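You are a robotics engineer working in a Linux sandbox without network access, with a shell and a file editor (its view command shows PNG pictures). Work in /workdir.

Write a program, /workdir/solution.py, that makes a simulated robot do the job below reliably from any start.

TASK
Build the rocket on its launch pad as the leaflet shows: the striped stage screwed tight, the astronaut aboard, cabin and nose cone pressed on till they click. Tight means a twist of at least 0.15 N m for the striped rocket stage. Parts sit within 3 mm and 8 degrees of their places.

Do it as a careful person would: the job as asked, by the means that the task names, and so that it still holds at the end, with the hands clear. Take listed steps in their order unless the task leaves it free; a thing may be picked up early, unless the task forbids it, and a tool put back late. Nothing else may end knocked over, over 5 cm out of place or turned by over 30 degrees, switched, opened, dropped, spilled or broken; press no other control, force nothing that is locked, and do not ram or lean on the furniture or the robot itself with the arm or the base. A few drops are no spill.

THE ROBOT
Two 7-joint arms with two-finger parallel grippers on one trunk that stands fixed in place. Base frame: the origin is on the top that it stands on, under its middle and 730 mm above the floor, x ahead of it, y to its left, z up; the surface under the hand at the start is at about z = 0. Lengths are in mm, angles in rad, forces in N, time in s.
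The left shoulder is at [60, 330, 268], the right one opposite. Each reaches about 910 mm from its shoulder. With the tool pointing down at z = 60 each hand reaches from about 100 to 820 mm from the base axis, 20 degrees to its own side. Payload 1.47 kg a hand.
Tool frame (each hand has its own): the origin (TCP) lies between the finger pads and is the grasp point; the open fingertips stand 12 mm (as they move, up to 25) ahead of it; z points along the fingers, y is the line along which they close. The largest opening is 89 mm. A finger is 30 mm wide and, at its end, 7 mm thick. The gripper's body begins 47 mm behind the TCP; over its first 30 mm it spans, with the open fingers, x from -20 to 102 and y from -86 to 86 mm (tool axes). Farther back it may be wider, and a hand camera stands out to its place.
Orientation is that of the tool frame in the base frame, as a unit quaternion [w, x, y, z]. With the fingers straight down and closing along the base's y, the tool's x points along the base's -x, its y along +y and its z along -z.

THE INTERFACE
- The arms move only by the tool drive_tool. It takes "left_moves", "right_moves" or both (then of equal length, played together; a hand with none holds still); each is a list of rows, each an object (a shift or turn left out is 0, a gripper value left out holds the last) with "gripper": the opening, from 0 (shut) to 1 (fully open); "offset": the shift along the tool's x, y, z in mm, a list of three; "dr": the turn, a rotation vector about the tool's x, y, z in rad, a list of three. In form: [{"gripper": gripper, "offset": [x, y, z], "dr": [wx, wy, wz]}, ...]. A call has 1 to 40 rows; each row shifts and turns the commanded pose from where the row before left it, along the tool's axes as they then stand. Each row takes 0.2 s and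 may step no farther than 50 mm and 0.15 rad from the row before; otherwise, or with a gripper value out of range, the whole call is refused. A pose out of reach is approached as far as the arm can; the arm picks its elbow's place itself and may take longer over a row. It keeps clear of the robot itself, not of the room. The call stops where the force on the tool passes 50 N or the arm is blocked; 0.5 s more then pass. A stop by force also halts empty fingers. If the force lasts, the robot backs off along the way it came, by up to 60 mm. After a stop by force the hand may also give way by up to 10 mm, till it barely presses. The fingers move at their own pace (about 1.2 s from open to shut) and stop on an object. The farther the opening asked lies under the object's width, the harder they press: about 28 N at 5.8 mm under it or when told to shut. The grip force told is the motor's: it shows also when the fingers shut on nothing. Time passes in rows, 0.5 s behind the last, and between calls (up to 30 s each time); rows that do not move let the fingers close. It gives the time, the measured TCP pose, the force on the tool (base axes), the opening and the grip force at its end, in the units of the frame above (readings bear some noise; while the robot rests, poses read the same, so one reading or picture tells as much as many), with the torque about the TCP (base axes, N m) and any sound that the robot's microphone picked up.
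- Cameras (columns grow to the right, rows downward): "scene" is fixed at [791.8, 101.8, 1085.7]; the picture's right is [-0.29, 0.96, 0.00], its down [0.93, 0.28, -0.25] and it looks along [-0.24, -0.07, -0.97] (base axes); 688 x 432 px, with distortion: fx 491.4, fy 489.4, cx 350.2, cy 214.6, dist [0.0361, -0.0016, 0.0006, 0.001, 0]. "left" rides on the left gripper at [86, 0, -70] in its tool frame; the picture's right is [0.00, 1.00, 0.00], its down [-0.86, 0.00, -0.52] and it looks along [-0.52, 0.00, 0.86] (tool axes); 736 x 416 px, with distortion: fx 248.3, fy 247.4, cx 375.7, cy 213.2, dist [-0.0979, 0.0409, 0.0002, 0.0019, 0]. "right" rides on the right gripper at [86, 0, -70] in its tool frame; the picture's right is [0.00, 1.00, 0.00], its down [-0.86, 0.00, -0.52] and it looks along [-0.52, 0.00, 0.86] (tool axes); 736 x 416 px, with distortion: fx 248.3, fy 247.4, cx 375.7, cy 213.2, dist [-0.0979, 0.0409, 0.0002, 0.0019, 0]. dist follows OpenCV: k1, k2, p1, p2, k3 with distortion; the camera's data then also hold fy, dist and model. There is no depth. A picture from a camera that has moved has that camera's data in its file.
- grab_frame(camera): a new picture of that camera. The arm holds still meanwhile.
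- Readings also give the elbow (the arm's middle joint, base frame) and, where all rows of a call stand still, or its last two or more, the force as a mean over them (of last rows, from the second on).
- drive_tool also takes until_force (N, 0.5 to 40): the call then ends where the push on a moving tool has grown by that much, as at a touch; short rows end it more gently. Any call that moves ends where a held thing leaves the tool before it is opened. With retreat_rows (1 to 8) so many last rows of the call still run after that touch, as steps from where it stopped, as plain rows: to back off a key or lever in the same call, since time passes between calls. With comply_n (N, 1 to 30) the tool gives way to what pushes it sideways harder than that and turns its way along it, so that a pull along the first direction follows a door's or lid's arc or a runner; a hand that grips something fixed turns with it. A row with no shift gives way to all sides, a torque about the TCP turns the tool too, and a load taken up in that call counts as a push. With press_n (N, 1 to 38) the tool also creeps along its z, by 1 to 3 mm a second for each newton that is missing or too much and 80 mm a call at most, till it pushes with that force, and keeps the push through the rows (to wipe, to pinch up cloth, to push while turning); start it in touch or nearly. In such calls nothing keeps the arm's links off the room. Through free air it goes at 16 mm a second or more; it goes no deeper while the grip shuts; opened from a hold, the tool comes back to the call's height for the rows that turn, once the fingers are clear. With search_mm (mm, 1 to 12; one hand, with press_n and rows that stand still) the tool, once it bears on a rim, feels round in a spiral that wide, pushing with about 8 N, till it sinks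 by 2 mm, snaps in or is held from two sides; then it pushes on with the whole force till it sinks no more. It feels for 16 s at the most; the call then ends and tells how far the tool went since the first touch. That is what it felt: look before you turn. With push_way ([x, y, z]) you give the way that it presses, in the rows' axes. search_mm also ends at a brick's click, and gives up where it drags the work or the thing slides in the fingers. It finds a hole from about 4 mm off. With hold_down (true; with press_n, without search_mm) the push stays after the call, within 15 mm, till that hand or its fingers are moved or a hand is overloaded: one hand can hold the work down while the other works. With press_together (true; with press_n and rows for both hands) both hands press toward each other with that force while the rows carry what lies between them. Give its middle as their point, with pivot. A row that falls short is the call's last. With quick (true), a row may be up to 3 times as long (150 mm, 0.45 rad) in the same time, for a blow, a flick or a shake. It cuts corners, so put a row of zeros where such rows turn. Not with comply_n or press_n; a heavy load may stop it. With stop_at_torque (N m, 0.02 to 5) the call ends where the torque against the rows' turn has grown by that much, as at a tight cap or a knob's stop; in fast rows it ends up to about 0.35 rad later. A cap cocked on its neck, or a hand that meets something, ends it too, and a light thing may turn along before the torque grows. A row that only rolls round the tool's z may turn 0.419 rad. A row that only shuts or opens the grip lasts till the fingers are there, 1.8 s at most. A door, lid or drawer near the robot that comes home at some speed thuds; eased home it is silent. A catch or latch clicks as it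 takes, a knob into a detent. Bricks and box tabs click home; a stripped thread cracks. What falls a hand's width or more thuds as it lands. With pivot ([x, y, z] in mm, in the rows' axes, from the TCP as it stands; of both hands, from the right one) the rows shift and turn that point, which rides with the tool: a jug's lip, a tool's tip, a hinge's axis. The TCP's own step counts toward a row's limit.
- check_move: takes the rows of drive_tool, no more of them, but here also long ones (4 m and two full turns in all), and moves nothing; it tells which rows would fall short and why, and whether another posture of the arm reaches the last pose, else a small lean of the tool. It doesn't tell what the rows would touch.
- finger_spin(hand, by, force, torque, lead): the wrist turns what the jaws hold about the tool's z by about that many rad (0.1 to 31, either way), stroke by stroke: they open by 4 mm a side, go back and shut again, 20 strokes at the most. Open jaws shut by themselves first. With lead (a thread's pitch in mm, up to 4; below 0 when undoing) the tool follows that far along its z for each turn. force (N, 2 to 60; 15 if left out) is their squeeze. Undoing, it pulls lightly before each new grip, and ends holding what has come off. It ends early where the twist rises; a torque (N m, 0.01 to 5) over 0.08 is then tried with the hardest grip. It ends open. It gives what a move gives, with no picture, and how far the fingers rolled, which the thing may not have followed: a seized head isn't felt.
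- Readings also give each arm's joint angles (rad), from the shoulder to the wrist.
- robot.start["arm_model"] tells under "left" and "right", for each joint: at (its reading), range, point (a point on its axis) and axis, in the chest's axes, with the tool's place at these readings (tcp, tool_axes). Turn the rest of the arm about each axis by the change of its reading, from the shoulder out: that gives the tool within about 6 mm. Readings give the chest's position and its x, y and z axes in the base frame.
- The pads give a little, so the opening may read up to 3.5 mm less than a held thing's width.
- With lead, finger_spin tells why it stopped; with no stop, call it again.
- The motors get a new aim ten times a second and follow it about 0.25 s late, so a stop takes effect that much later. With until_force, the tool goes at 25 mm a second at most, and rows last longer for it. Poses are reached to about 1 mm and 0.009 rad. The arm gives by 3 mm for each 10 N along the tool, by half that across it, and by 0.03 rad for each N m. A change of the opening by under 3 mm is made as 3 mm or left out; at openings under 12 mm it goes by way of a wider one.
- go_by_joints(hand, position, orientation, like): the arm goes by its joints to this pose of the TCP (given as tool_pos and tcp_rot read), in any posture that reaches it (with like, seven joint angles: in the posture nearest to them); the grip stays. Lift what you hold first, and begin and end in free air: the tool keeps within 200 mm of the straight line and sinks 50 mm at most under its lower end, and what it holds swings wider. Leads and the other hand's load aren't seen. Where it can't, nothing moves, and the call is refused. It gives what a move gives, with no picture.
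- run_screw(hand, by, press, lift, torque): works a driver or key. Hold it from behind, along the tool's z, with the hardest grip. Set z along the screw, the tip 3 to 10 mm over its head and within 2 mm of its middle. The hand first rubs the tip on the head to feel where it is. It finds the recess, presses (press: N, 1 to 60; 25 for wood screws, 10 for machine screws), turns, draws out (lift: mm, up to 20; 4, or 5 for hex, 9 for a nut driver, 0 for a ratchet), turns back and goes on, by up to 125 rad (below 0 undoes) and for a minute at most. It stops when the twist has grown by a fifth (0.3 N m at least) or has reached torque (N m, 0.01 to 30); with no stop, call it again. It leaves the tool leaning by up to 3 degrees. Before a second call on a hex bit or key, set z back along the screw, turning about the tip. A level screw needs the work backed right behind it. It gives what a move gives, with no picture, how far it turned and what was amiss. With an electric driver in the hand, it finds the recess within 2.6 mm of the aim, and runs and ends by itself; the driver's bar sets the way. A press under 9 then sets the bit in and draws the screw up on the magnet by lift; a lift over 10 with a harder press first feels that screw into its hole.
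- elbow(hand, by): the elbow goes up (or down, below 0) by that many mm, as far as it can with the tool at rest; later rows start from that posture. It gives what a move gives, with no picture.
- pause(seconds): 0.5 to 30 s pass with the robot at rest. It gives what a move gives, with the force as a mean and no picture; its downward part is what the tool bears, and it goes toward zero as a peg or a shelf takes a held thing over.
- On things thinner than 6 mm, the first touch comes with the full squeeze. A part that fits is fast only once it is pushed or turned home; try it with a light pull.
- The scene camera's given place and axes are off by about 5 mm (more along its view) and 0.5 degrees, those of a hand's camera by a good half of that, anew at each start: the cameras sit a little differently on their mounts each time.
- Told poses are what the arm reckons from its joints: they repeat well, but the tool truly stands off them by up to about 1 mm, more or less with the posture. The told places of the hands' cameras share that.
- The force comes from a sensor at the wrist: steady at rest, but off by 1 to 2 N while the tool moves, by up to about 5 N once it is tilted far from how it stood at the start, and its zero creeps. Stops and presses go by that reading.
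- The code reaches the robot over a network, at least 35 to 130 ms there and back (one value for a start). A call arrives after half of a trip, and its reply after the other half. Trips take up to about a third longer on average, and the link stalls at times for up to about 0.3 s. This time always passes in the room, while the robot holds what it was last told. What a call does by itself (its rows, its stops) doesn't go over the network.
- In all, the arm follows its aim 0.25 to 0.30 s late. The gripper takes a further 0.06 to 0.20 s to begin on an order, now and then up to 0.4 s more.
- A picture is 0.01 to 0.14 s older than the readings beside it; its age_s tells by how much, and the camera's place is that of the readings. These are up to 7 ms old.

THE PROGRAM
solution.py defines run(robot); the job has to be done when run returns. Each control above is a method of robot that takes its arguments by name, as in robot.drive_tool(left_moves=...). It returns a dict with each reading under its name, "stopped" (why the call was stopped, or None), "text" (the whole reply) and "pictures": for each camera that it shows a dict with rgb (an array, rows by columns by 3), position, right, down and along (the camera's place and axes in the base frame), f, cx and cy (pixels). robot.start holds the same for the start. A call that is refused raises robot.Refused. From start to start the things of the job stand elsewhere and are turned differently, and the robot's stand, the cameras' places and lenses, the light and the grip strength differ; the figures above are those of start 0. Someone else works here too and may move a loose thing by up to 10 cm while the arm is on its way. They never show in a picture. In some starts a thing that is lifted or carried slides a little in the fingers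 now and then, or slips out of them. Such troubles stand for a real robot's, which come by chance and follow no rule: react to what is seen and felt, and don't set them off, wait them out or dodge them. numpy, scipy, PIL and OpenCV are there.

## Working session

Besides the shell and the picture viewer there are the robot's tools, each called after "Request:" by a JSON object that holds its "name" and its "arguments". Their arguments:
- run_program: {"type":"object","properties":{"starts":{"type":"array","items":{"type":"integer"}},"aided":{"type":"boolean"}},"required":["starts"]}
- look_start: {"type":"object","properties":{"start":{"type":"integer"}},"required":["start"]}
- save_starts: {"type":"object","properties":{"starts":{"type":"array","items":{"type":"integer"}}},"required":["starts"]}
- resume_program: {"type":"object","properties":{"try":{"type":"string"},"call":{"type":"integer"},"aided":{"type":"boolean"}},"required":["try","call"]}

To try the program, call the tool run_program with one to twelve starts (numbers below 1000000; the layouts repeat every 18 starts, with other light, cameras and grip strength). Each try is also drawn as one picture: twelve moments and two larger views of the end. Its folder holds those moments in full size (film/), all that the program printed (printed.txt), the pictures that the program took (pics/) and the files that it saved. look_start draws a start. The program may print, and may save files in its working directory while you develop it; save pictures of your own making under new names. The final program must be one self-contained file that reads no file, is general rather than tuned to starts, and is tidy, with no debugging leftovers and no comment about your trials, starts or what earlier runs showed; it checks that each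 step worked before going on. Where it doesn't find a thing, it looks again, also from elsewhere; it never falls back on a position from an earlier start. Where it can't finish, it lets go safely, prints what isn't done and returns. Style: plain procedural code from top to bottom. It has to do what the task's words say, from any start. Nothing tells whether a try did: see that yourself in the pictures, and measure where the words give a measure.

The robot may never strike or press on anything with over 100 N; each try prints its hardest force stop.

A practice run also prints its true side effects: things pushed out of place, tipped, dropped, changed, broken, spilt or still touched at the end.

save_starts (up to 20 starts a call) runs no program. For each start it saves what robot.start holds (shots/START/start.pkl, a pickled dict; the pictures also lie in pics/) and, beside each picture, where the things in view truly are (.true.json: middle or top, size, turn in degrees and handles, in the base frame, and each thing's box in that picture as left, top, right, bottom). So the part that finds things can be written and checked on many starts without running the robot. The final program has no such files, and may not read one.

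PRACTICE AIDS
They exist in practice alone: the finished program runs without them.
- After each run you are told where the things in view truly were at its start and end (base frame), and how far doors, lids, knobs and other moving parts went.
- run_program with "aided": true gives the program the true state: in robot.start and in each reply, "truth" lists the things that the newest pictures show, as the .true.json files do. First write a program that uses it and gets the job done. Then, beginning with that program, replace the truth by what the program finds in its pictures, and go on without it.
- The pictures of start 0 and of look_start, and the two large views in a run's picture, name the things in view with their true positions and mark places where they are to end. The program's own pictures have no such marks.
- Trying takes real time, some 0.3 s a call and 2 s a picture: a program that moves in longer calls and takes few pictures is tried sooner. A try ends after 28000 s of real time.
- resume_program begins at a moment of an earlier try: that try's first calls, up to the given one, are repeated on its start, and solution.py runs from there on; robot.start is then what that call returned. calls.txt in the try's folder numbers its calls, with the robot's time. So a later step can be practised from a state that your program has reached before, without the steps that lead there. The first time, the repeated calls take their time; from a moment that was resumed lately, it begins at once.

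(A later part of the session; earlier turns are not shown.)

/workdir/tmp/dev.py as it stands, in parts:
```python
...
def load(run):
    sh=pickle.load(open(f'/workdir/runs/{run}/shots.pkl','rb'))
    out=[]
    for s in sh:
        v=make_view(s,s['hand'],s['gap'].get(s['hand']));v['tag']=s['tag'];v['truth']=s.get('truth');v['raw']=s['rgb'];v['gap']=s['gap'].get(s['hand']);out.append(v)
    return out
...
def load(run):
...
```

View /workdir/tmp/a.png

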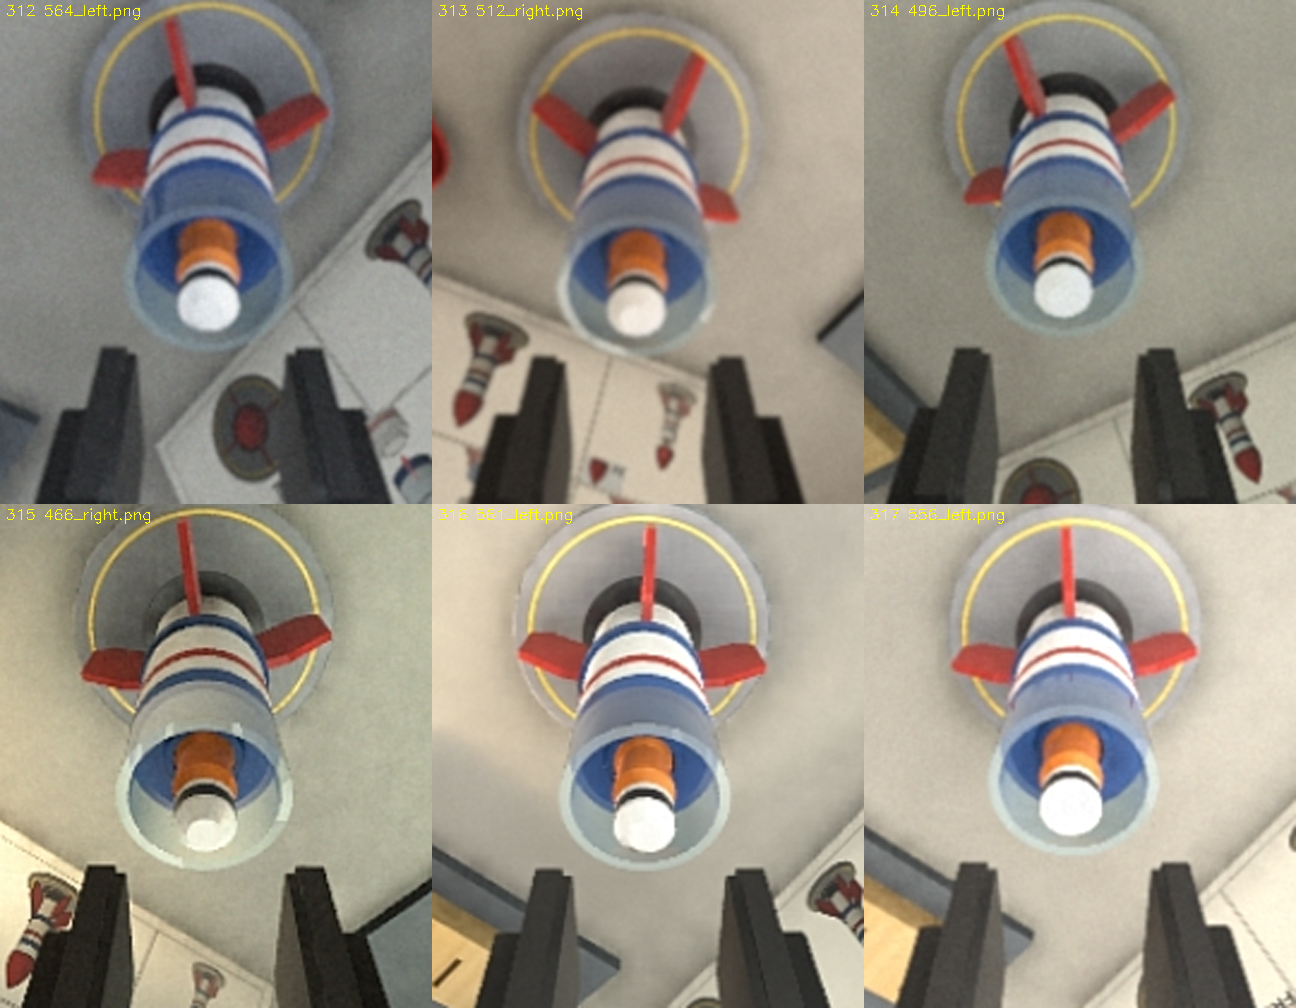

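```bash
cd /workdir; python3 - <<'E'
import cv2,glob,json,numpy as np
num=lambda f:int(f.split('/')[-1].split('_')[0])
fs=sorted([f for f in glob.glob('runs/047_start312/pics/*.png') if 34<=num(f)<=64],key=num); ims=[]
M=np.array([[0,1,0],[-0.8559,0,-0.5172],[-0.5172,0,0.8559]]).T
for f in fs:
    j=json.load(open(f.replace('.png','.json'))); R=np.array([j['right'],j['down'],j['along']]).T
    print(f.split('/')[-1], np.round(np.array(j['position'])-R@M.T@[86,0,-70]))
    im=cv2.resize(cv2.imread(f),(400,226)); cv2.putText(im,f.split('/')[-1],(5,15),0,0.5,(0,255,255),1); ims.append(im)
while len(ims)%4: ims.append(ims[0]*0)
cv2.imwrite('tmp/b.png',np.vstack([np.hstack(ims[k:k+4]) for k in range(0,len(ims),4)]))
E
```

```text
034_left.png [ 445. -109.  227.]
036_left.png [481. -46. 185.]
038_left.png [516. -67. 193.]
041_left.png [502. -35. 243.]
043_left.png [540.   3. 184.]
047_right.png [524. -71. 190.]
049_right.png [492. -36. 185.]
052_right.png [501. -20. 154.]
056_right.png [486. -13. 243.]
058_right.png [472. -10. 197.]
062_left.png [577.  -3. 376.]
064_left.png [330. 274. 376.]
```

View /workdir/tmp/b.png

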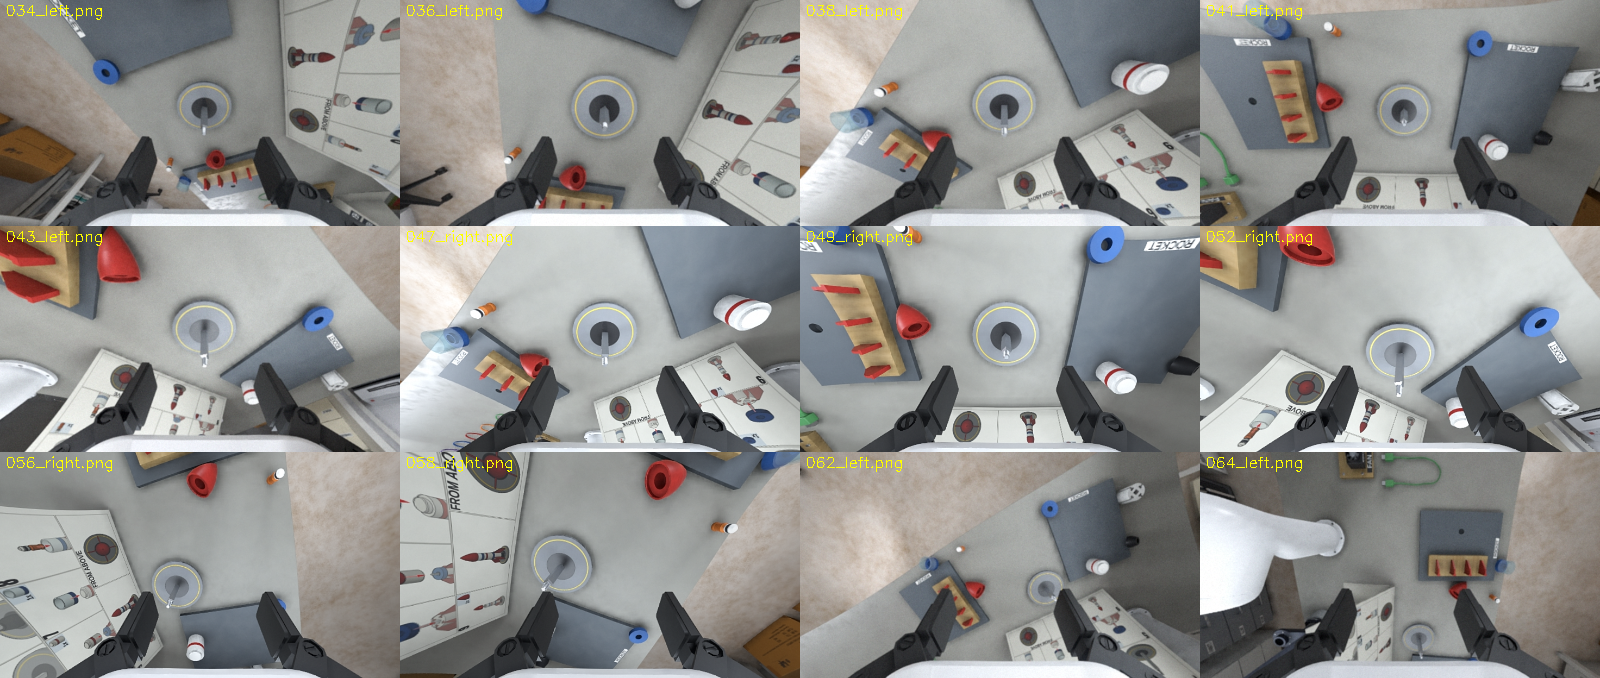

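Request:
{"name": "run_program", "arguments": {"starts": [318,319,320,321,322,323], "aided": false}}

```text
start 318: the program ran to its end; ended at 853 s after 501 calls; force stops 0; side effects: none; picture: runs/048_start318/film.png
truly, at the start (base frame, mm): launch pad middle [450.0, -32.0, 52.0], turned 125.0 degrees; rocket nozzle middle [512.0, -485.0, 20.0], turned 153.0 degrees; slotted tail section middle [639.0, -353.0, 27.0], turned 143.0 degrees; locking ring middle [384.0, -224.0, 17.0], turned 138.0 degrees; rocket fin middle [586.0, 252.0, 43.0], turned 100.0 degrees; rocket fin middle [537.0, 244.0, 43.0], turned 100.0 degrees; rocket fin middle [488.0, 236.0, 43.0], turned 100.0 degrees; rocket fin middle [438.0, 227.0, 43.0], turned 100.0 degrees; astronaut figure middle [655.0, 121.0, 23.0], turned -166.0 degrees; striped rocket stage middle [588.0, -131.0, 29.0], turned -175.0 degrees; rocket cabin middle [656.0, 425.0, 26.0], turned -60.0 degrees; nose cone middle [485.0, 108.0, 20.0], turned -35.0 degrees; hull board middle [471.0, -350.0, 6.0], turned 85.0 degrees; fin board middle [512.0, 302.0, 17.0], turned 100.0 degrees; toy rocket leaflet middle [198.0, -2.0, 133.0], turned 93.0 degrees; green lead plug middle [281.0, 502.0, 7.0], turned 90.0 degrees
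truly, at the end (base frame, mm): launch pad middle [449.0, -32.0, 52.0], turned 124.0 degrees; rocket nozzle middle [449.0, -33.0, 24.0], turned -66.0 degrees; slotted tail section middle [450.0, -33.0, 58.0], turned -146.0 degrees; locking ring middle [450.0, -32.0, 85.0], turned 169.0 degrees; rocket fin middle [430.0, -3.0, 49.0], turned 124.0 degrees; rocket fin middle [479.0, -13.0, 49.0], turned 34.0 degrees; rocket fin middle [420.0, -53.0, 49.0], turned -146.0 degrees; rocket fin middle [469.0, -62.0, 49.0], turned -56.0 degrees; striped rocket stage middle [449.0, -32.0, 118.0], turned -166.0 degrees; rocket cabin middle [449.0, -32.0, 160.0], turned -117.0 degrees; nose cone middle [449.0, -32.0, 208.0], turned 100.0 degrees; fin board middle [511.0, 301.0, 17.0], turned 99.0 degrees; hull board middle [471.0, -350.0, 6.0], turned 85.0 degrees; toy rocket leaflet middle [198.0, -2.0, 133.0], turned 93.0 degrees
Not done: nothing

start 319: the program ran to its end; ended at 858 s after 516 calls; force stops 0; side effects: none; picture: runs/048_start319/film.png
truly, at the start (base frame, mm): launch pad middle [446.0, -51.0, 52.0], turned 165.0 degrees; rocket nozzle middle [426.0, -355.0, 24.0], turned -13.0 degrees; slotted tail section middle [366.0, -494.0, 29.0], turned 103.0 degrees; locking ring middle [599.0, -431.0, 17.0], turned 157.0 degrees; rocket fin middle [537.0, 172.0, 43.0], turned 78.0 degrees; rocket fin middle [488.0, 182.0, 43.0], turned 78.0 degrees; rocket fin middle [440.0, 193.0, 43.0], turned 78.0 degrees; rocket fin middle [391.0, 204.0, 43.0], turned 78.0 degrees; astronaut figure middle [526.0, 67.0, 23.0], turned 96.0 degrees; striped rocket stage middle [642.0, -307.0, 34.0], turned -52.0 degrees; rocket cabin middle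 [652.0, 269.0, 27.0], turned -164.0 degrees; nose cone middle [433.0, 437.0, 20.0], turned 93.0 degrees; hull board middle [477.0, -355.0, 6.0], turned 90.0 degrees; toy rocket leaflet middle [182.0, -45.0, 133.0], turned 93.0 degrees; fin board middle [487.0, 245.0, 17.0], turned 78.0 degrees
truly, at the end (base frame, mm): launch pad middle [445.0, -51.0, 52.0], turned 166.0 degrees; rocket nozzle middle [445.0, -51.0, 24.0], turned 35.0 degrees; slotted tail section middle [445.0, -51.0, 58.0], turned -105.0 degrees; locking ring middle [445.0, -52.0, 85.0], turned -125.0 degrees; rocket fin middle [454.0, -17.0, 49.0], turned 75.0 degrees; rocket fin middle [411.0, -42.0, 49.0], turned 165.0 degrees; rocket fin middle [437.0, -86.0, 49.0], turned -105.0 degrees; rocket fin middle [480.0, -61.0, 49.0], turned -15.0 degrees; astronaut figure middle [445.0, -51.0, 175.0], turned 91.0 degrees; striped rocket stage middle [445.0, -51.0, 118.0], turned 45.0 degrees; rocket cabin middle [445.0, -51.0, 160.0], turned 162.0 degrees; nose cone middle [445.0, -51.0, 208.0], turned 39.0 degrees; green test lead middle [380.0, 490.0, 3.0]; green lead plug middle [280.0, 452.0, 7.0], turned 90.0 degrees; green lead plug middle [281.0, 528.0, 7.0], turned 90.0 degrees; hull board middle [478.0, -355.0, 6.0], turned 90.0 degrees
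Not done: nothing

start 320: the program ran to its end; ended at 1122 s after 613 calls; force stops 0; side effects: none; picture: runs/048_start320/film.png
truly, at the start (base frame, mm): launch pad middle [385.0, 80.0, 52.0], turned 26.0 degrees; rocket nozzle middle [353.0, -248.0, 20.0], turned -108.0 degrees; slotted tail section middle [90.0, -117.0, 34.0], turned -136.0 degrees; locking ring middle [183.0, -262.0, 17.0], turned -169.0 degrees; rocket fin middle [639.0, 156.0, 43.0], turned 46.0 degrees; rocket fin middle [603.0, 191.0, 43.0], turned 46.0 degrees; rocket fin middle [567.0, 225.0, 43.0], turned 46.0 degrees; rocket fin middle [531.0, 259.0, 43.0], turned 46.0 degrees; astronaut figure middle [776.0, 121.0, 23.0], turned -135.0 degrees; striped rocket stage middle [262.0, -96.0, 41.0], turned 85.0 degrees; rocket cabin middle [671.0, 56.0, 26.0], turned -66.0 degrees; nose cone middle [736.0, 444.0, 20.0], turned -82.0 degrees; fin board middle [635.0, 245.0, 17.0], turned 46.0 degrees; toy rocket leaflet middle [228.0, 256.0, 133.0], turned 41.0 degrees
truly, at the end (base frame, mm): launch pad middle [385.0, 80.0, 52.0], turned 26.0 degrees; rocket nozzle middle [385.0, 81.0, 24.0], turned -9.0 degrees; slotted tail section middle [385.0, 80.0, 58.0], turned -64.0 degrees; locking ring middle [385.0, 81.0, 85.0], turned 173.0 degrees; rocket fin middle [370.0, 112.0, 49.0], turned 116.0 degrees; rocket fin middle [353.0, 64.0, 49.0], turned -154.0 degrees; rocket fin middle [417.0, 96.0, 49.0], turned 26.0 degrees; rocket fin middle [401.0, 48.0, 49.0], turned -64.0 degrees; striped rocket stage middle [385.0, 80.0, 118.0], turned 78.0 degrees; rocket cabin middle [385.0, 80.0, 160.0], turned -163.0 degrees; nose cone middle [385.0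, 80.0, 208.0], turned 21.0 degrees; fin board middle [634.0, 245.0, 17.0], turned 46.0 degrees; toy rocket leaflet middle [247.0, 243.0, 133.0], turned 43.0 degrees
Not done: nothing

start 321: the program ran to its end; ended at 1098 s after 632 calls; force stops 0; side effects: none; picture: runs/048_start321/film.png
truly, at the start (base frame, mm): launch pad middle [436.0, 56.0, 52.0], turned -148.0 degrees; rocket nozzle middle [356.0, -307.0, 24.0], turned -95.0 degrees; slotted tail section middle [434.0, -221.0, 34.0], turned 48.0 degrees; locking ring middle [468.0, -370.0, 14.0], turned 161.0 degrees; rocket fin middle [554.0, 330.0, 43.0], turned 87.0 degrees; rocket fin middle [504.0, 332.0, 43.0], turned 87.0 degrees; rocket fin middle [454.0, 335.0, 43.0], turned 87.0 degrees; rocket fin middle [404.0, 337.0, 43.0], turned 87.0 degrees; astronaut figure middle [638.0, 118.0, 23.0], turned -33.0 degrees; striped rocket stage middle [576.0, -56.0, 24.0], turned -18.0 degrees; rocket cabin middle [605.0, 522.0, 28.0], turned -101.0 degrees; nose cone middle [465.0, 545.0, 23.0], turned 0.0 degrees; toy rocket leaflet middle [190.0, 42.0, 133.0], turned 89.0 degrees; hull board middle [480.0, -240.0, 6.0], turned 89.0 degrees; fin board middle [492.0, 394.0, 17.0], turned 87.0 degrees
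truly, at the end (base frame, mm): launch pad middle [436.0, 56.0, 52.0], turned -147.0 degrees; rocket nozzle middle [437.0, 56.0, 24.0], turned -30.0 degrees; slotted tail section middle [437.0, 56.0, 58.0], turned 123.0 degrees; locking ring middle [437.0, 56.0, 85.0], turned -71.0 degrees; rocket fin middle [417.0, 86.0, 49.0], turned 123.0 degrees; rocket fin middle [467.0, 75.0, 49.0], turned 33.0 degrees; rocket fin middle [407.0, 36.0, 49.0], turned -147.0 degrees; rocket fin middle [456.0, 26.0, 49.0], turned -57.0 degrees; striped rocket stage middle [436.0, 56.0, 118.0], turned -109.0 degrees; rocket cabin middle [436.0, 56.0, 160.0], turned -124.0 degrees; nose cone middle [436.0, 56.0, 208.0], turned -68.0 degrees; toy rocket leaflet middle [190.0, 42.0, 133.0], turned 89.0 degrees; hull board middle [480.0, -240.0, 6.0], turned 89.0 degrees; fin board middle [492.0, 394.0, 17.0], turned 87.0 degrees
put_on cabin: the cabin slipped out of the left hand
put_on nose: the nose slipped out of the left hand
Not done: nothing

start 322: the program ran to its end; ended at 920 s after 539 calls; force stops 0; side effects: none; picture: runs/048_start322/film.png
truly, at the start (base frame, mm): launch pad middle [455.0, 6.0, 52.0], turned 93.0 degrees; rocket nozzle middle [543.0, -163.0, 24.0], turned 14.0 degrees; slotted tail section middle [458.0, -335.0, 34.0], turned 123.0 degrees; locking ring middle [632.0, 1.0, 5.0], turned -168.0 degrees; rocket fin middle [551.0, 275.0, 43.0], turned 84.0 degrees; rocket fin middle [501.0, 280.0, 43.0], turned 84.0 degrees; rocket fin middle [451.0, 285.0, 43.0], turned 84.0 degrees; rocket fin middle [401.0, 290.0, 43.0], turned 84.0 degrees; astronaut figure middle [586.0, 118.0, 23.0], turned 166.0 degrees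; striped rocket stage middle [467.0, -85.0, 29.0], turned -179.0 degrees; rocket cabin middle [392.0, 150.0, 20.0], turned -92.0 degrees; nose cone middle [335.0, 526.0, 20.0], turned -178.0 degrees; fin board middle [492.0, 342.0, 17.0], turned 84.0 degrees; toy rocket leaflet middle [180.0, -2.0, 133.0], turned 93.0 degrees; hull board middle [505.0, -247.0, 6.0], turned 85.0 degrees; green lead plug middle [280.0, 552.0, 7.0], turned 90.0 degrees
truly, at the end (base frame, mm): launch pad middle [455.0, 6.0, 52.0], turned 93.0 degrees; rocket nozzle middle [456.0, 6.0, 24.0], turned 27.0 degrees; slotted tail section middle [455.0, 6.0, 58.0], turned -176.0 degrees; locking ring middle [455.0, 5.0, 85.0], turned 145.0 degrees; rocket fin middle [453.0, 42.0, 49.0], turned 94.0 degrees; rocket fin middle [420.0, 4.0, 49.0], turned -176.0 degrees; rocket fin middle [491.0, 8.0, 49.0], turned 4.0 degrees; rocket fin middle [457.0, -30.0, 49.0], turned -86.0 degrees; striped rocket stage middle [455.0, 6.0, 118.0], turned -6.0 degrees; rocket cabin middle [455.0, 6.0, 160.0], turned -104.0 degrees; nose cone middle [455.0, 6.0, 208.0], turned 54.0 degrees; fin board middle [492.0, 342.0, 17.0], turned 84.0 degrees; toy rocket leaflet middle [180.0, -2.0, 133.0], turned 93.0 degrees; hull board middle [505.0, -247.0, 6.0], turned 85.0 degrees
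Not done: nothing

start 323: the program ran to its end; ended at 1210 s after 733 calls; force stops 0; side effects: none; picture: runs/048_start323/film.png
truly, at the start (base frame, mm): launch pad middle [484.0, 42.0, 52.0], turned -81.0 degrees; rocket nozzle middle [431.0, -78.0, 12.0], turned 90.0 degrees; slotted tail section middle [405.0, -275.0, 34.0], turned -39.0 degrees; locking ring middle [643.0, -294.0, 17.0], turned -136.0 degrees; rocket fin middle [550.0, 279.0, 43.0], turned 90.0 degrees; rocket fin middle [500.0, 279.0, 43.0], turned 90.0 degrees; rocket fin middle [450.0, 279.0, 43.0], turned 90.0 degrees; rocket fin middle [400.0, 279.0, 43.0], turned 90.0 degrees; astronaut figure middle [670.0, 347.0, 23.0], turned -38.0 degrees; striped rocket stage middle [514.0, -459.0, 29.0], turned -39.0 degrees; rocket cabin middle [504.0, 475.0, 27.0], turned 179.0 degrees; nose cone middle [398.0, 185.0, 20.0], turned -174.0 degrees; toy rocket leaflet middle [184.0, 26.0, 133.0], turned 83.0 degrees; hull board middle [510.0, -301.0, 6.0], turned 70.0 degrees; fin board middle [485.0, 340.0, 17.0], turned 90.0 degrees
truly, at the end (base frame, mm): launch pad middle [385.0, 31.0, 52.0], turned -78.0 degrees; rocket nozzle middle [384.0, 32.0, 24.0], turned 84.0 degrees; slotted tail section middle [385.0, 31.0, 58.0], turned 13.0 degrees; locking ring middle [385.0, 31.0, 85.0], turned -103.0 degrees; rocket fin middle [467.0, 57.0, 23.0], turned 165.0 degrees; rocket fin middle [377.0, 66.0, 49.0], turned 103.0 degrees; rocket fin middle [350.0, 23.0, 49.0], turned -167.0 degrees; rocket fin middle [393.0, -4.0, 49.0], turned -77.0 degrees; striped rocket stage middle [385.0, 31.0, 118.0], turned 5.0 degrees; rocket cabin middle [385.0,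 31.0, 160.0], turned 57.0 degrees; nose cone middle [385.0, 31.0, 208.0], turned -62.0 degrees; toy rocket leaflet middle [184.0, 26.0, 133.0], turned 83.0 degrees; hull board middle [510.0, -301.0, 6.0], turned 70.0 degrees; fin board middle [485.0, 340.0, 17.0], turned 90.0 degrees
put_on fin 1: the fin 1 slipped out of the left hand
put_on fin 1: the fin 1 does not go in
put_on fin 1: the fin 1 is no longer where it was
Not done: nothing
```

```bash
cd /workdir; diff -q solution.py old/final_047.py; ls runs/048_start323 runs/048_start323/film; cat runs/048_start323/printed.txt; sed -n 90,330p runs/048_start323/calls.txt | cut -c1-150 | awk '{printf "%s | ", $0} NR%6==0 {print ""}'
```

```text
runs/048_start323:
calls.txt
film
film.png
pics
printed.txt
solution.py

runs/048_start323/film:
00_0s.png
01_48s.png
02_104s.png
03_156s.png
04_225s.png
05_304s.png
06_380s.png
07_526s.png
08_721s.png
09_936s.png
10_1041s.png
11_1210s.png
put_on fin 1: the fin 1 slipped out of the left hand
put_on fin 1: the fin 1 does not go in
put_on fin 1: the fin 1 is no longer where it was
Not done: nothing
90 190.3 s go_by_joints | 91 190.4 s grab_frame | 92 191.4 s drive_tool | 93 193.6 s drive_tool | 94 195.7 s drive_tool | 95 196.9 s drive_tool | 
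96 196.9 s grab_frame | 97 198.9 s drive_tool | 98 200.3 s go_by_joints | 99 201.1 s drive_tool | 100 201.2 s grab_frame | 101 202.8 s drive_tool | 
102 204.9 s drive_tool | 103 211.5 s drive_tool | 104 212.7 s drive_tool | 105 214.2 s drive_tool | 106 214.2 s grab_frame | 107 215.3 s drive_tool | 
108 216.7 s drive_tool | 109 217.9 s drive_tool | 110 220.2 s go_by_joints | 111 221.9 s drive_tool | 112 221.9 s grab_frame | 113 224.5 s go_by_joints | 
114 224.6 s grab_frame | 115 231.1 s drive_tool | 116 232.7 s go_by_joints | 117 233.5 s drive_tool | 118 233.6 s grab_frame | 119 234.7 s drive_tool | 
120 236.9 s drive_tool | 121 238.9 s drive_tool | 122 240.2 s drive_tool | 123 240.2 s grab_frame | 124 242.8 s drive_tool | 125 244.3 s go_by_joints | 
126 245.2 s drive_tool | 127 245.2 s grab_frame | 128 247.4 s drive_tool | 129 249.5 s drive_tool | 130 256.5 s drive_tool | 131 257.7 s drive_tool | 
132 259.1 s drive_tool | 133 259.2 s grab_frame | 134 260.4 s drive_tool | 135 261.6 s drive_tool | 136 262.5 s drive_tool | 137 264.6 s go_by_joints | 
138 267.1 s go_by_joints | 139 267.2 s grab_frame | 140 270.5 s go_by_joints | 141 270.6 s grab_frame | 142 274.1 s drive_tool | 143 275.8 s go_by_joints | 
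144 276.7 s drive_tool | 145 276.7 s grab_frame | 146 277.7 s drive_tool | 147 279.9 s drive_tool | 148 281.3 s drive_tool | 149 282.6 s drive_tool | 
150 282.6 s grab_frame | 151 284.3 s drive_tool | 152 286.1 s go_by_joints | 153 287.3 s drive_tool | 154 288.7 s drive_tool | 155 290.6 s drive_tool | 
156 291.4 s drive_tool | 157 293.9 s go_by_joints | 158 294.0 s grab_frame | 159 296.6 s go_by_joints | 160 296.6 s grab_frame | 161 301.2 s go_by_joints | 
162 301.3 s grab_frame | 163 303.7 s go_by_joints | 164 303.8 s grab_frame | 165 303.9 s grab_frame | 166 310.4 s go_by_joints | 167 312.5 s go_by_joints | 
168 312.8 s grab_frame | 169 315.3 s go_by_joints | 170 315.4 s grab_frame | 171 323.1 s drive_tool | 172 325.3 s go_by_joints | 173 326.1 s drive_tool | 
174 326.2 s grab_frame | 175 327.3 s drive_tool | 176 329.5 s drive_tool | 177 331.0 s drive_tool | 178 332.2 s drive_tool | 179 332.3 s grab_frame | 
180 334.1 s drive_tool | 181 335.7 s go_by_joints | 182 336.7 s drive_tool | 183 336.8 s grab_frame | 184 338.6 s drive_tool | 185 340.6 s drive_tool | 
186 342.3 s drive_tool | 187 343.1 s drive_tool | 188 344.8 s drive_tool | 189 345.6 s drive_tool | 190 347.4 s drive_tool | 191 348.2 s drive_tool | 
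192 349.9 s drive_tool | 193 350.9 s drive_tool | 194 352.6 s drive_tool | 195 353.5 s drive_tool | 196 354.9 s drive_tool | 197 357.9 s go_by_joints | 
198 358.0 s grab_frame | 199 358.1 s grab_frame | 200 361.3 s go_by_joints | 201 362.6 s drive_tool | 202 363.5 s go_by_joints | 203 364.5 s drive_tool | 
204 364.6 s grab_frame | 205 366.3 s drive_tool | 206 368.1 s drive_tool | 207 369.8 s drive_tool | 208 370.6 s drive_tool | 209 372.6 s drive_tool | 
210 373.4 s drive_tool | 211 375.3 s drive_tool | 212 376.1 s drive_tool | 213 377.8 s drive_tool | 214 378.6 s drive_tool | 215 380.3 s drive_tool | 
216 381.2 s drive_tool | 217 382.9 s drive_tool | 218 383.8 s drive_tool | 219 385.2 s drive_tool | 220 386.1 s drive_tool | 221 387.5 s drive_tool | 
222 390.4 s go_by_joints | 223 390.5 s grab_frame | 224 390.6 s grab_frame | 225 393.0 s go_by_joints | 226 394.2 s drive_tool | 227 395.2 s go_by_joints | 
228 396.2 s drive_tool | 229 396.3 s grab_frame | 230 397.9 s drive_tool | 231 399.9 s drive_tool | 232 401.6 s drive_tool | 233 402.5 s drive_tool | 
234 404.1 s drive_tool | 235 404.9 s drive_tool | 236 406.8 s drive_tool | 237 407.7 s drive_tool | 238 409.4 s drive_tool | 239 410.2 s drive_tool | 
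240 412.1 s drive_tool | 241 412.9 s drive_tool | 242 414.6 s drive_tool | 243 415.4 s drive_tool | 244 417.3 s drive_tool | 245 418.1 s drive_tool | 
246 419.8 s drive_tool | 247 420.6 s drive_tool | 248 422.3 s drive_tool | 249 423.2 s drive_tool | 250 424.6 s drive_tool | 251 426.9 s go_by_joints | 
252 427.0 s grab_frame | 253 427.1 s grab_frame | 254 430.3 s go_by_joints | 255 432.3 s drive_tool | 256 433.2 s go_by_joints | 257 434.3 s drive_tool | 
258 434.4 s grab_frame | 259 436.0 s drive_tool | 260 437.8 s drive_tool | 261 439.4 s drive_tool | 262 440.2 s drive_tool | 263 441.9 s drive_tool | 
264 442.7 s drive_tool | 265 444.6 s drive_tool | 266 445.5 s drive_tool | 267 447.3 s drive_tool | 268 448.1 s drive_tool | 269 449.8 s drive_tool | 
270 450.6 s drive_tool | 271 452.6 s drive_tool | 272 453.4 s drive_tool | 273 455.1 s drive_tool | 274 455.9 s drive_tool | 275 457.6 s drive_tool | 
276 458.4 s drive_tool | 277 460.2 s drive_tool | 278 461.0 s drive_tool | 279 462.9 s drive_tool | 280 463.7 s drive_tool | 281 465.5 s drive_tool | 
282 466.4 s drive_tool | 283 468.0 s drive_tool | 284 468.9 s drive_tool | 285 470.5 s drive_tool | 286 471.4 s drive_tool | 287 473.2 s drive_tool | 
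288 474.0 s drive_tool | 289 475.7 s drive_tool | 290 476.7 s drive_tool | 291 478.1 s drive_tool | 292 481.1 s go_by_joints | 293 481.3 s grab_frame | 
294 481.4 s grab_frame | 295 484.7 s go_by_joints | 296 486.5 s drive_tool | 297 488.4 s go_by_joints | 298 488.5 s grab_frame | 299 492.3 s drive_tool | 
300 493.5 s drive_tool | 301 494.9 s drive_tool | 302 496.1 s drive_tool | 303 498.4 s drive_tool | 304 500.1 s drive_tool | 305 501.7 s drive_tool | 
306 503.6 s go_by_joints | 307 507.5 s go_by_joints | 308 509.1 s drive_tool | 309 509.2 s grab_frame | 310 510.7 s drive_tool | 311 514.8 s go_by_joints | 
312 515.9 s drive_tool | 313 515.9 s grab_frame | 314 521.9 s drive_tool | 315 525.8 s go_by_joints | 316 527.9 s drive_tool | 317 530.2 s go_by_joints | 
318 531.0 s drive_tool | 319 531.1 s grab_frame | 320 532.5 s drive_tool | 321 533.9 s drive_tool | 322 534.7 s drive_tool | 323 536.3 s drive_tool | 
324 537.9 s go_by_joints | 325 538.0 s grab_frame | 326 540.5 s go_by_joints | 327 540.6 s grab_frame | 328 545.8 s drive_tool | 329 547.9 s go_by_joints | 
330 548.8 s drive_tool | 
```

View /workdir/runs/048_start323/film.png

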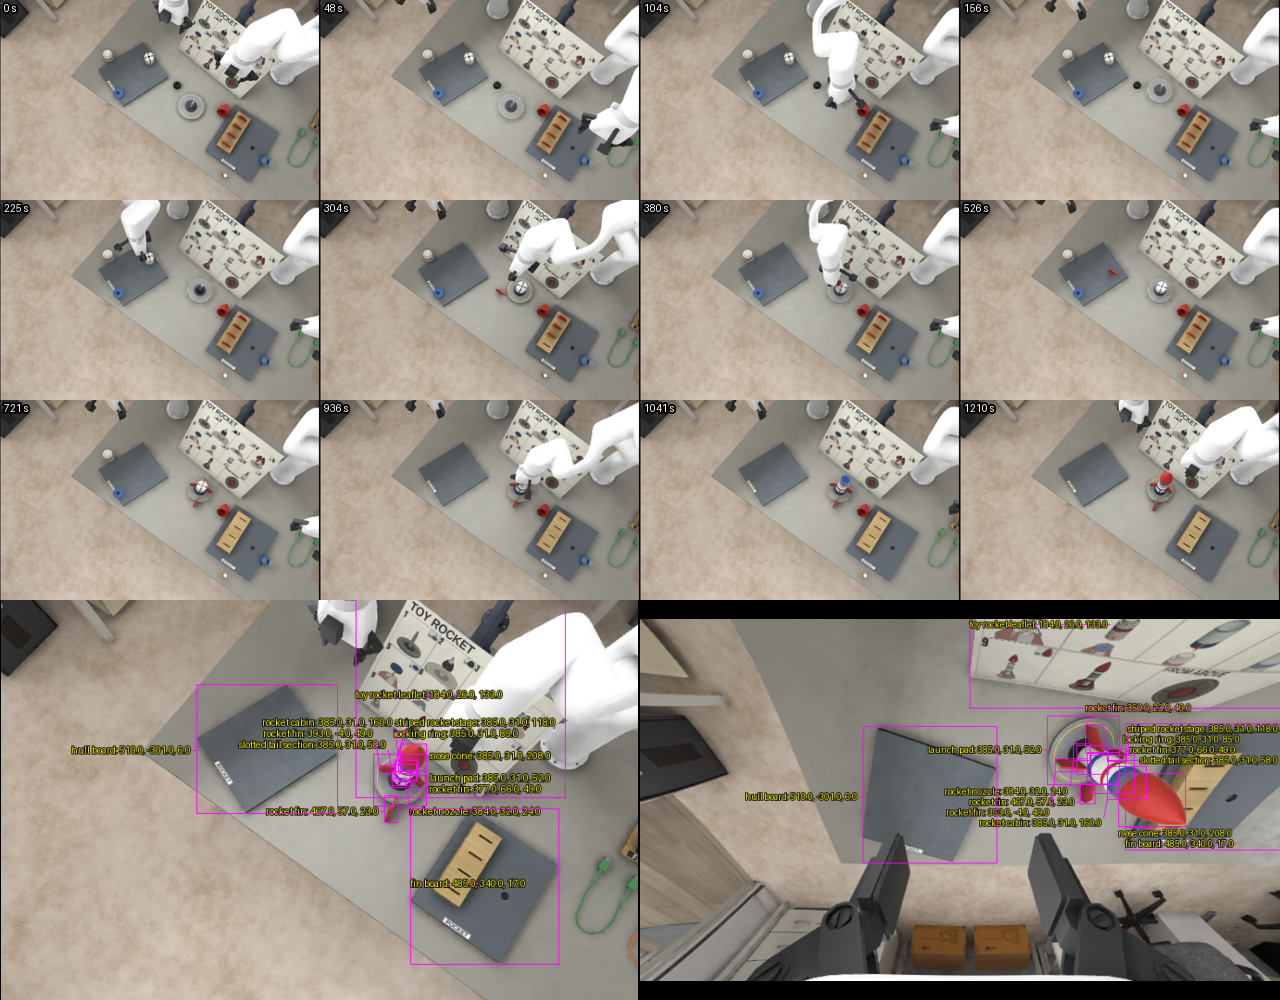

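```bash
cd /workdir; cat src/h_locate.py src/f_look.py
```

```text
# ------------------------------------------------------------------------------------ locating

LOOK_ALIKES = (("nozzle",), ("stage", "tail"), ("cabin", "ring"), ("nose",), ("astronaut",))

# Rounds of places that each hand looks at, on its own side of the table: x, y and the camera's heading.
LOOKOUTS = (((540, 20, 2.6), (330, 230, -1.57), (520, 340, 3.14)),
            ((680, 160, 3.14), (470, 520, -2.4), (200, 150, -0.6), (470, 200, 1.9)))
WIDE = ((0.9, 330, 0.2), (-1.3, 330, 0.2))
ALL_ROUND = ((-1.7, 260, 0.1), (-0.9, 200, 0.35), (0, 215, -0.15), (0.9, 260, 0.4), (1.7, 215, 0.0))


def overview(lookouts):
    """Views of the whole table."""
    views = []
    for hand, side in zip(HANDS, (1, -1)):
        park(other_hand(hand))
        for x, y, yaw in lookouts:
            if visit(hand, [looking_at((x, side * y, 0), distance, side * yaw, 0.33) for distance in (450, 480)]) is not None:
                views.append(snap(hand))
    park("right")
    return views + [snap("scene")]


def find(names, views, middle, within, least=0.1):
    """Notes the places of the named things that the views show clearly enough. Gives their names."""
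    found = {name: pose for name, (share, pose) in search(names, views, middle, within).items() if share > least}
    for name, pose in found.items():
        note(name, pose)
    return list(found)


def survey():
    """Finds the boards, the pad, the leaflet and the parts, and how the cameras sit on their mounts."""
    for hand in HANDS:
        drive(hand, shift(z=max(0, 350 - STATE["aim"][hand][2, 3])) @ STATE["aim"][hand])
    note("stand", np.eye(4))
    views = []
    for lookouts, least in zip(LOOKOUTS, (0.27, 0.2)):
        views += overview(lookouts)
        sight_fingers(views)
        flat = [name for name in FLAT if find_furniture(name, views, least=least)]
        calibrate(flat, views, (8, 5, 3, 2, 1.5))
        if find_furniture("leaflet", views, least=least) and len(flat) == len(FLAT):
            break
    if "pad" not in flat:
        raise Trouble("the launch pad is not to be seen")
    for board in flat[:-1]:
        hand = nearest_hands(middle_of(board))[0]
        views += look_round(hand, middle_of(board), [(0, 380, 0.25)])
        park(hand)
    calibrate(flat, views, (3, 2, 1.5))
    gauge_table(views)
    if "fin board" in flat:
        for k, name in enumerate(FINS):
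            note(name, pose_of("fin board") @ shift(-84.6, 50 * k - 65, 13))
    for names in LOOK_ALIKES:
        find(names, views, TABLE_MIDDLE, 680)
    study_pad()


def study_pad():
    """Measures the pad, and with it the cameras, from close by and all round."""
    for _ in range(3):
        middle, views = middle_of("pad"), []
        for hand in HANDS:
            park(other_hand(hand))
            views += look_round(hand, middle - 12 * Z, ALL_ROUND)
        found = views and find_furniture("pad", views, middle, 140)
        print('   pad shares', np.round([edge_share(SHAPES["pad"], pose_of("pad"), [view], solids(["pad"])) for view in views], 2))  # DEV
        if found and min(edge_share(SHAPES["pad"], pose_of("pad"), [view], solids(["pad"])) for view in views) > 0.15:
            calibrate(["pad"], views, (5, 3, 2, 2, 1.5, 1.5))
            return
        find_furniture("pad", overview(LOOKOUTS[0]))
    raise Trouble("the launch pad could not be measured")


def refit(name, views, reaches, slack):
    """Moves a thing onto its edges in the views, without spinning a round one. Gives the share of it that they bear out."""
    thing, others = STATE["things"][name], solids([name], middle_of(name), 150)
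    before, pose = thing["pose"], fit(thing["shape"], thing["pose"], views, reaches, slack, others=others)
    if not LOOKS[thing["kind"]][1]:
        pose[:3, :3] = swing(before[:3, 2], pose[:3, 2]) @ before[:3, :3]
    note(name, pose)
    return judge(thing["shape"], thing["pose"], views, others)[1]


def measure(name, views):
    """Fits a loose part closely; one that stands or, as a fin, lies nearly level does so quite. Gives the share borne out."""
    share = refit(name, views, (3, 2, 1.5), (20, 20, 20, 0.5, 0.5, 0.5))
    pose = pose_of(name)
    axis, limit = (pose[:3, 1] * np.sign(pose[2, 1] + 1e-9), 0.15) if name in FINS else (pose[:3, 2], 0.05)
    if angle_between(axis, Z) < limit:
        note(name, moved(pose, np.r_[0, 0, 0, turn_vector(swing(axis, Z))], middle_of(name)))
        share = refit(name, views, (2, 1.5), (5, 5, 5, 0.001, 0.001, 0.3))
    return share


def look_about(name, place):
    """Looks for a part round the place where it was, and first for its neighbours, which it may have knocked."""
    hand = nearest_hands(place)[0]
    park(other_hand(hand))
    views = look_round(hand, place, WIDE) + [snap("scene")]
    for other in itertools.chain(*LOOK_ALIKES):
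        if other in STATE["things"] and other not in (name, *STATE["rocket"]) and np.linalg.norm(middle_of(other) - place) < 240:
            find([other], views, middle_of(other), 100, 0.35)
    find([name], views, place, 260)


def look_on_rocket(name):
    """Looks whether a part that fell has come down on its guide."""
    kind, hand, seats = kind_of(name), nearest_hands(middle_of("pad"))[0], seats_of(name)[:4 if name in FINS else 1]
    park(other_hand(hand))
    views = look_closely(hand, pose_of("pad")[:3, 3] + (seats[0][2, 3] + 20) * Z)
    if views and track_rocket(views):
        poses = [shift(z=height) @ seat for seat in seats_of(name)[:len(seats)] for height in range(0, SEATS[kind][2], 8)]
        _, share, pose = settle(kind, poses, views, solids())
        print('   on rocket', share, pose[:3, 3])  # DEV
        if share > 0.25:
            note(name, pose)


def locate(name, attempt):
    """Finds a loose part, looking ever wider till close views bear it out. Gives the hand that looked and its views."""
    group = next((group for group in LOOK_ALIKES if name in group), (name,))
    kin = [other for other in group if other not in STATE["rocket"]]
    for hand in HANDS:
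        set_gap(hand, FULL_GAP)
    last = middle_of(name) * [1, 1, 0] if name in STATE["things"] else None
    if last is not None and STATE["things"][name].pop("fallen", False):
        del STATE["things"][name]
        if np.linalg.norm(last - pose_of("pad")[:3, 3]) < 70 and SEATS[kind_of(name)][0] in ("pad", *STATE["rocket"]):
            look_on_rocket(name)
    for lookouts in (None, WIDE, *LOOKOUTS):
        if lookouts is WIDE and last is not None:
            look_about(name, last)
        elif lookouts in LOOKOUTS:
            find(kin, overview(lookouts), TABLE_MIDDLE, 680)
        for _ in range(2):
            if name not in STATE["things"]:
                break
            middle = middle_of(name)
            for hand in nearest_hands(middle)[::-1 if attempt % 3 == 2 else 1]:
                park(other_hand(hand))
                views = look_closely(hand, middle)
                if len(views) == 2:
                    break
            found = search(kin, views, middle, 130) if views else {}
            for other, (share, pose) in found.items():
                if share > (0.2 if other == name else 0.45):
                    note(other, pose)
            if found.get(name, (0,))[0] <= 0.2:
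                STATE["not there"].append((name, middle))
                del STATE["things"][name]
            elif np.linalg.norm(middle_of(name) - middle) < 30:
                measure(name, views)
                return hand, views
    raise Trouble(f"the {name} is not to be found")


def move_rocket(pose):
    change = pose @ inverse(pose_of("pad"))
    for name in ["pad", *STATE["rocket"]]:
        note(name, change @ pose_of(name))


def track_rocket(views, within=15, but=None):
    """Follows the pad with all that is on it, but for one part, within a distance of where it was.
    Tells whether the views bear it out."""
    shape, names = SHAPES["pad"], ["pad", *(name for name in STATE["rocket"] if name != but)]
    rest = dict(others=solids(names, middle_of("pad"), 150),
                riders=[(STATE["things"][name]["shape"], inverse(pose_of("pad")) @ pose_of(name)) for name in names[1:]])
    steps = np.arange(-within, within + 0.1, 1.5 if within < 50 else 3)
    shifts = np.array([shift(x, y) for x, y in itertools.product(steps, steps)])
    spins = np.array([spin(angle) for angle in np.arange(-1, 1, 0.02) * (np.pi if within > 50 else 0.3)])
    pose, results = pose_of("pad"), []
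    for changes, credit in ((None, 0.02), (shifts, 0.012), (spins, 0)):
        if changes is not None:
            pose = scan(shape, pose if changes is spins else pose_of("pad"), views, changes, **rest)
        pose = fit(shape, pose, views, (3, 2, 1.5), (3, 3, 0.3, 0.001, 0.001, 0.01), **rest)
        results.append((edge_share(shape, pose, views, **rest) + credit, pose))
    share, pose = max(results, key=lambda result: result[0])
    print('   track', np.array([r[0] for r in results]), (pose - pose_of("pad"))[:3, 3], 'yaw', round(np.degrees(heading((inverse(pose_of("pad")) @ pose)[:3, 0])), 1))  # DEV
    if share > 0.28:
        move_rocket(pose)
    return share > 0.28


def find_rocket():
    """Looks for a pad that is no longer where it was, with a free hand."""
    hand = next(hand for hand in nearest_hands(middle_of("pad")) if not STATE["held"][hand])
    park(other_hand(hand))
    for stations in (WIDE, ALL_ROUND):
        if track_rocket(look_round(hand, middle_of("pad"), stations), 150):
            track_rocket(look_round(hand, middle_of("pad"), ((1.1, 280, 0.1), (-1.1, 280, 0.1))))
            park(hand)
            return
    raise Trouble("the launch pad is not to be seen")


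# ------------------------------------------------------------------------------------- looking

def pose_of(name):
    return STATE["things"][name]["pose"]


def middle_of(name):
    return carry(pose_of(name), STATE["things"][name]["shape"]["middle"])


def note(name, pose):
    thing = STATE["things"].setdefault(name, dict(kind=kind_of(name), shape=SHAPES[kind_of(name)]))
    thing["pose"] = frame(pose[:3, 3], turn(turn_vector(pose[:3, :3])))


def solids(but=(), near=None, within=400):
    """The things that may hide something, as hidden() takes them."""
    return [(thing["shape"], thing["pose"], 0.5) for name, thing in STATE["things"].items()
            if name not in but and (near is None or np.linalg.norm(middle_of(name) - near) < within + thing["shape"]["radius"])]


def sight_fingers(views):
    """Finds roughly how the hands' cameras sit on their mounts, from where the open fingers show dark."""
    steps = np.arange(-9, 9.1, 0.6)
    shifts = np.array(list(itertools.product(steps, steps, 1.3 * steps[::3])))
    for hand in HANDS:
        own = [view for view in views if view["camera"] == hand]
        STATE["mount error"][hand] = np.eye(4)
        if own:
            image, tool = np.mean([view["rgb"].mean(2) for view in own], 0), own[0]["tool"]
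            points = carry(tool, FINGER_POINTS) - (shifts @ own[0]["told"][:3, :3].T)[:, None]
            outside, inside = (sample(image, project(own[0], points + way * FINGER_OUTWARD @ tool[:3, :3].T)) for way in (0.7, -0.7))
            STATE["mount error"][hand] = shift(*shifts[(outside - inside).sum(1).argmax()])


def calibrate(names, views, reaches):
    """Finds how the cameras sit on their mounts, from the open fingers and from flat-standing things
    in their views, along with the places of those things."""
    cameras = sorted({view["camera"] for view in views})
    slack = np.concatenate([[20, 20, 0.7, 0.002, 0.002, 0.5]] * len(names) + [[4, 4, 4, 0.008, 0.008, 0.008]] * len(cameras)
                           + [[0.3] * 3] * len(views))
    gone = np.zeros(len(slack))
    for reach in reaches:
        rows, values = [np.diag(1 / slack)], [-gone / slack]
        for (k, view), (n, name) in itertools.product(enumerate(views), enumerate(names)):
            eye, origin = camera_pose(view), pose_of(name)[:3, 3]
            mount, own = 6 * (len(names) + cameras.index(view["camera"])), 6 * (len(names) + len(cameras)) + 3 * k
            points, tangents = seen_outline(view, SHAPES[name], pose_of(name), solids([name], origin, 250))
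            block, value = edge_rows(view, points + gone[own:own + 3], tangents, reach, origin)
            along, about = block[:, :3], block[:, 3:] + np.cross(origin - eye[:3, 3], block[:, :3])
            row = np.zeros((len(block), len(slack)))
            row[:, 6 * n:6 * n + 6], row[:, own:own + 3] = block, along
            row[:, mount:mount + 6] = -np.hstack([along @ eye[:3, :3], about @ eye[:3, :3]])
            rows.append(row)
            values.append(value)
        for view in (view for view in views if view["camera"] in HANDS):
            eye, mount = camera_pose(view), 6 * (len(names) + cameras.index(view["camera"]))
            points, tangents = carry(view["tool"], FINGER_POINTS), FINGER_TANGENTS @ view["tool"][:3, :3].T
            block, value = edge_rows(view, points, tangents, min(reach, 3), eye[:3, 3])
            row = np.zeros((len(block), len(slack)))
            row[:, mount:mount + 6] = -block @ np.kron(np.eye(2), eye[:3, :3])
            rows.append(row)
            values.append(value)
        step = np.linalg.lstsq(np.vstack(rows), np.concatenate(values), rcond=None)[0]
        gone += step
        steps = step[:6 * (len(names) + len(cameras))].reshape(-1, 6)
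        for name, own in zip(names, steps):
            STATE["things"][name]["pose"] = moved(pose_of(name), own, pose_of(name)[:3, 3])
        for camera, own in zip(cameras, steps[len(names):]):
            STATE["mount error"][camera] = STATE["mount error"][camera] @ frame(own[:3], turn(own[3:]))


def visit(hand, choices, least=15, prices=0):
    """Goes to the easiest of some tool poses. Gives its index, or None if none can be reached."""
    targets, costs = postures(hand, choices, load=load_of(hand), least=least)
    costs += prices + 0.15 * np.abs(targets - joint_angles(hand)).max(1)
    for k in np.argsort(costs)[:5]:
        if np.isfinite(costs[k]) and travel(hand, choices[k], targets[k]):
            return k
    return None


def park(hand):
    """Takes a hand out of the other's way."""
    side = 1 if hand == "left" else -1
    if side * STATE["aim"][hand][1, 3] < 400 or STATE["aim"][hand][2, 3] < 280:
        visit(hand, [pointing_down((x, side * y, z), np.pi + side * 0.3) for x in (340, 400) for y in (430, 480) for z in (320, 380)])


def nearest_hands(point):
    return sorted(HANDS, key=lambda hand: np.linalg.norm(shoulder_of(hand) - point))


def look_round(hand, point, stations):
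    """Views of a point from stations, each given as its turn from the hand's own side, distance and pitch."""
    facing, views = heading(shoulder_of(hand) - point), []
    for turned, distance, pitch in stations:
        if visit(hand, [looking_at(point, distance + more, facing + turned * factor, pitch + lean)
                        for more in (0, 45) for factor in (0.75, 1.25) for lean in (-0.15, 0.15)]) is not None:
            views.append(snap(hand))
    return views


def look_closely(hand, point):
    """Two close views of a point, from the usual sides or else from wherever the hand can see it."""
    views = look_round(hand, point, ((1.1, 175, 0.1), (-1.1, 175, 0.1)))
    stations = np.array(list(itertools.product((180, 230, 290), np.arange(12) * np.pi / 6, (-0.2, 0.1, 0.4, 0.65))))
    choices = np.array([looking_at(point, *station) for station in stations])
    eyes = (choices @ CAMERA_MOUNT)[:, :3, 3]
    for _ in range(2 - len(views)):
        fair = [k for k, eye in enumerate(eyes) if all(angle_between(eye - point, view["told"][:3, 3] - point) > 0.4 for view in views)
                and not hidden(point[None], eye, solids(set(STATE["things"]) - {"leaflet", "stand"}))[0]]
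        if visit(hand, choices[fair], 10, stations[fair, 0] / 25) is not None:
            views.append(snap(hand))
    return views
```

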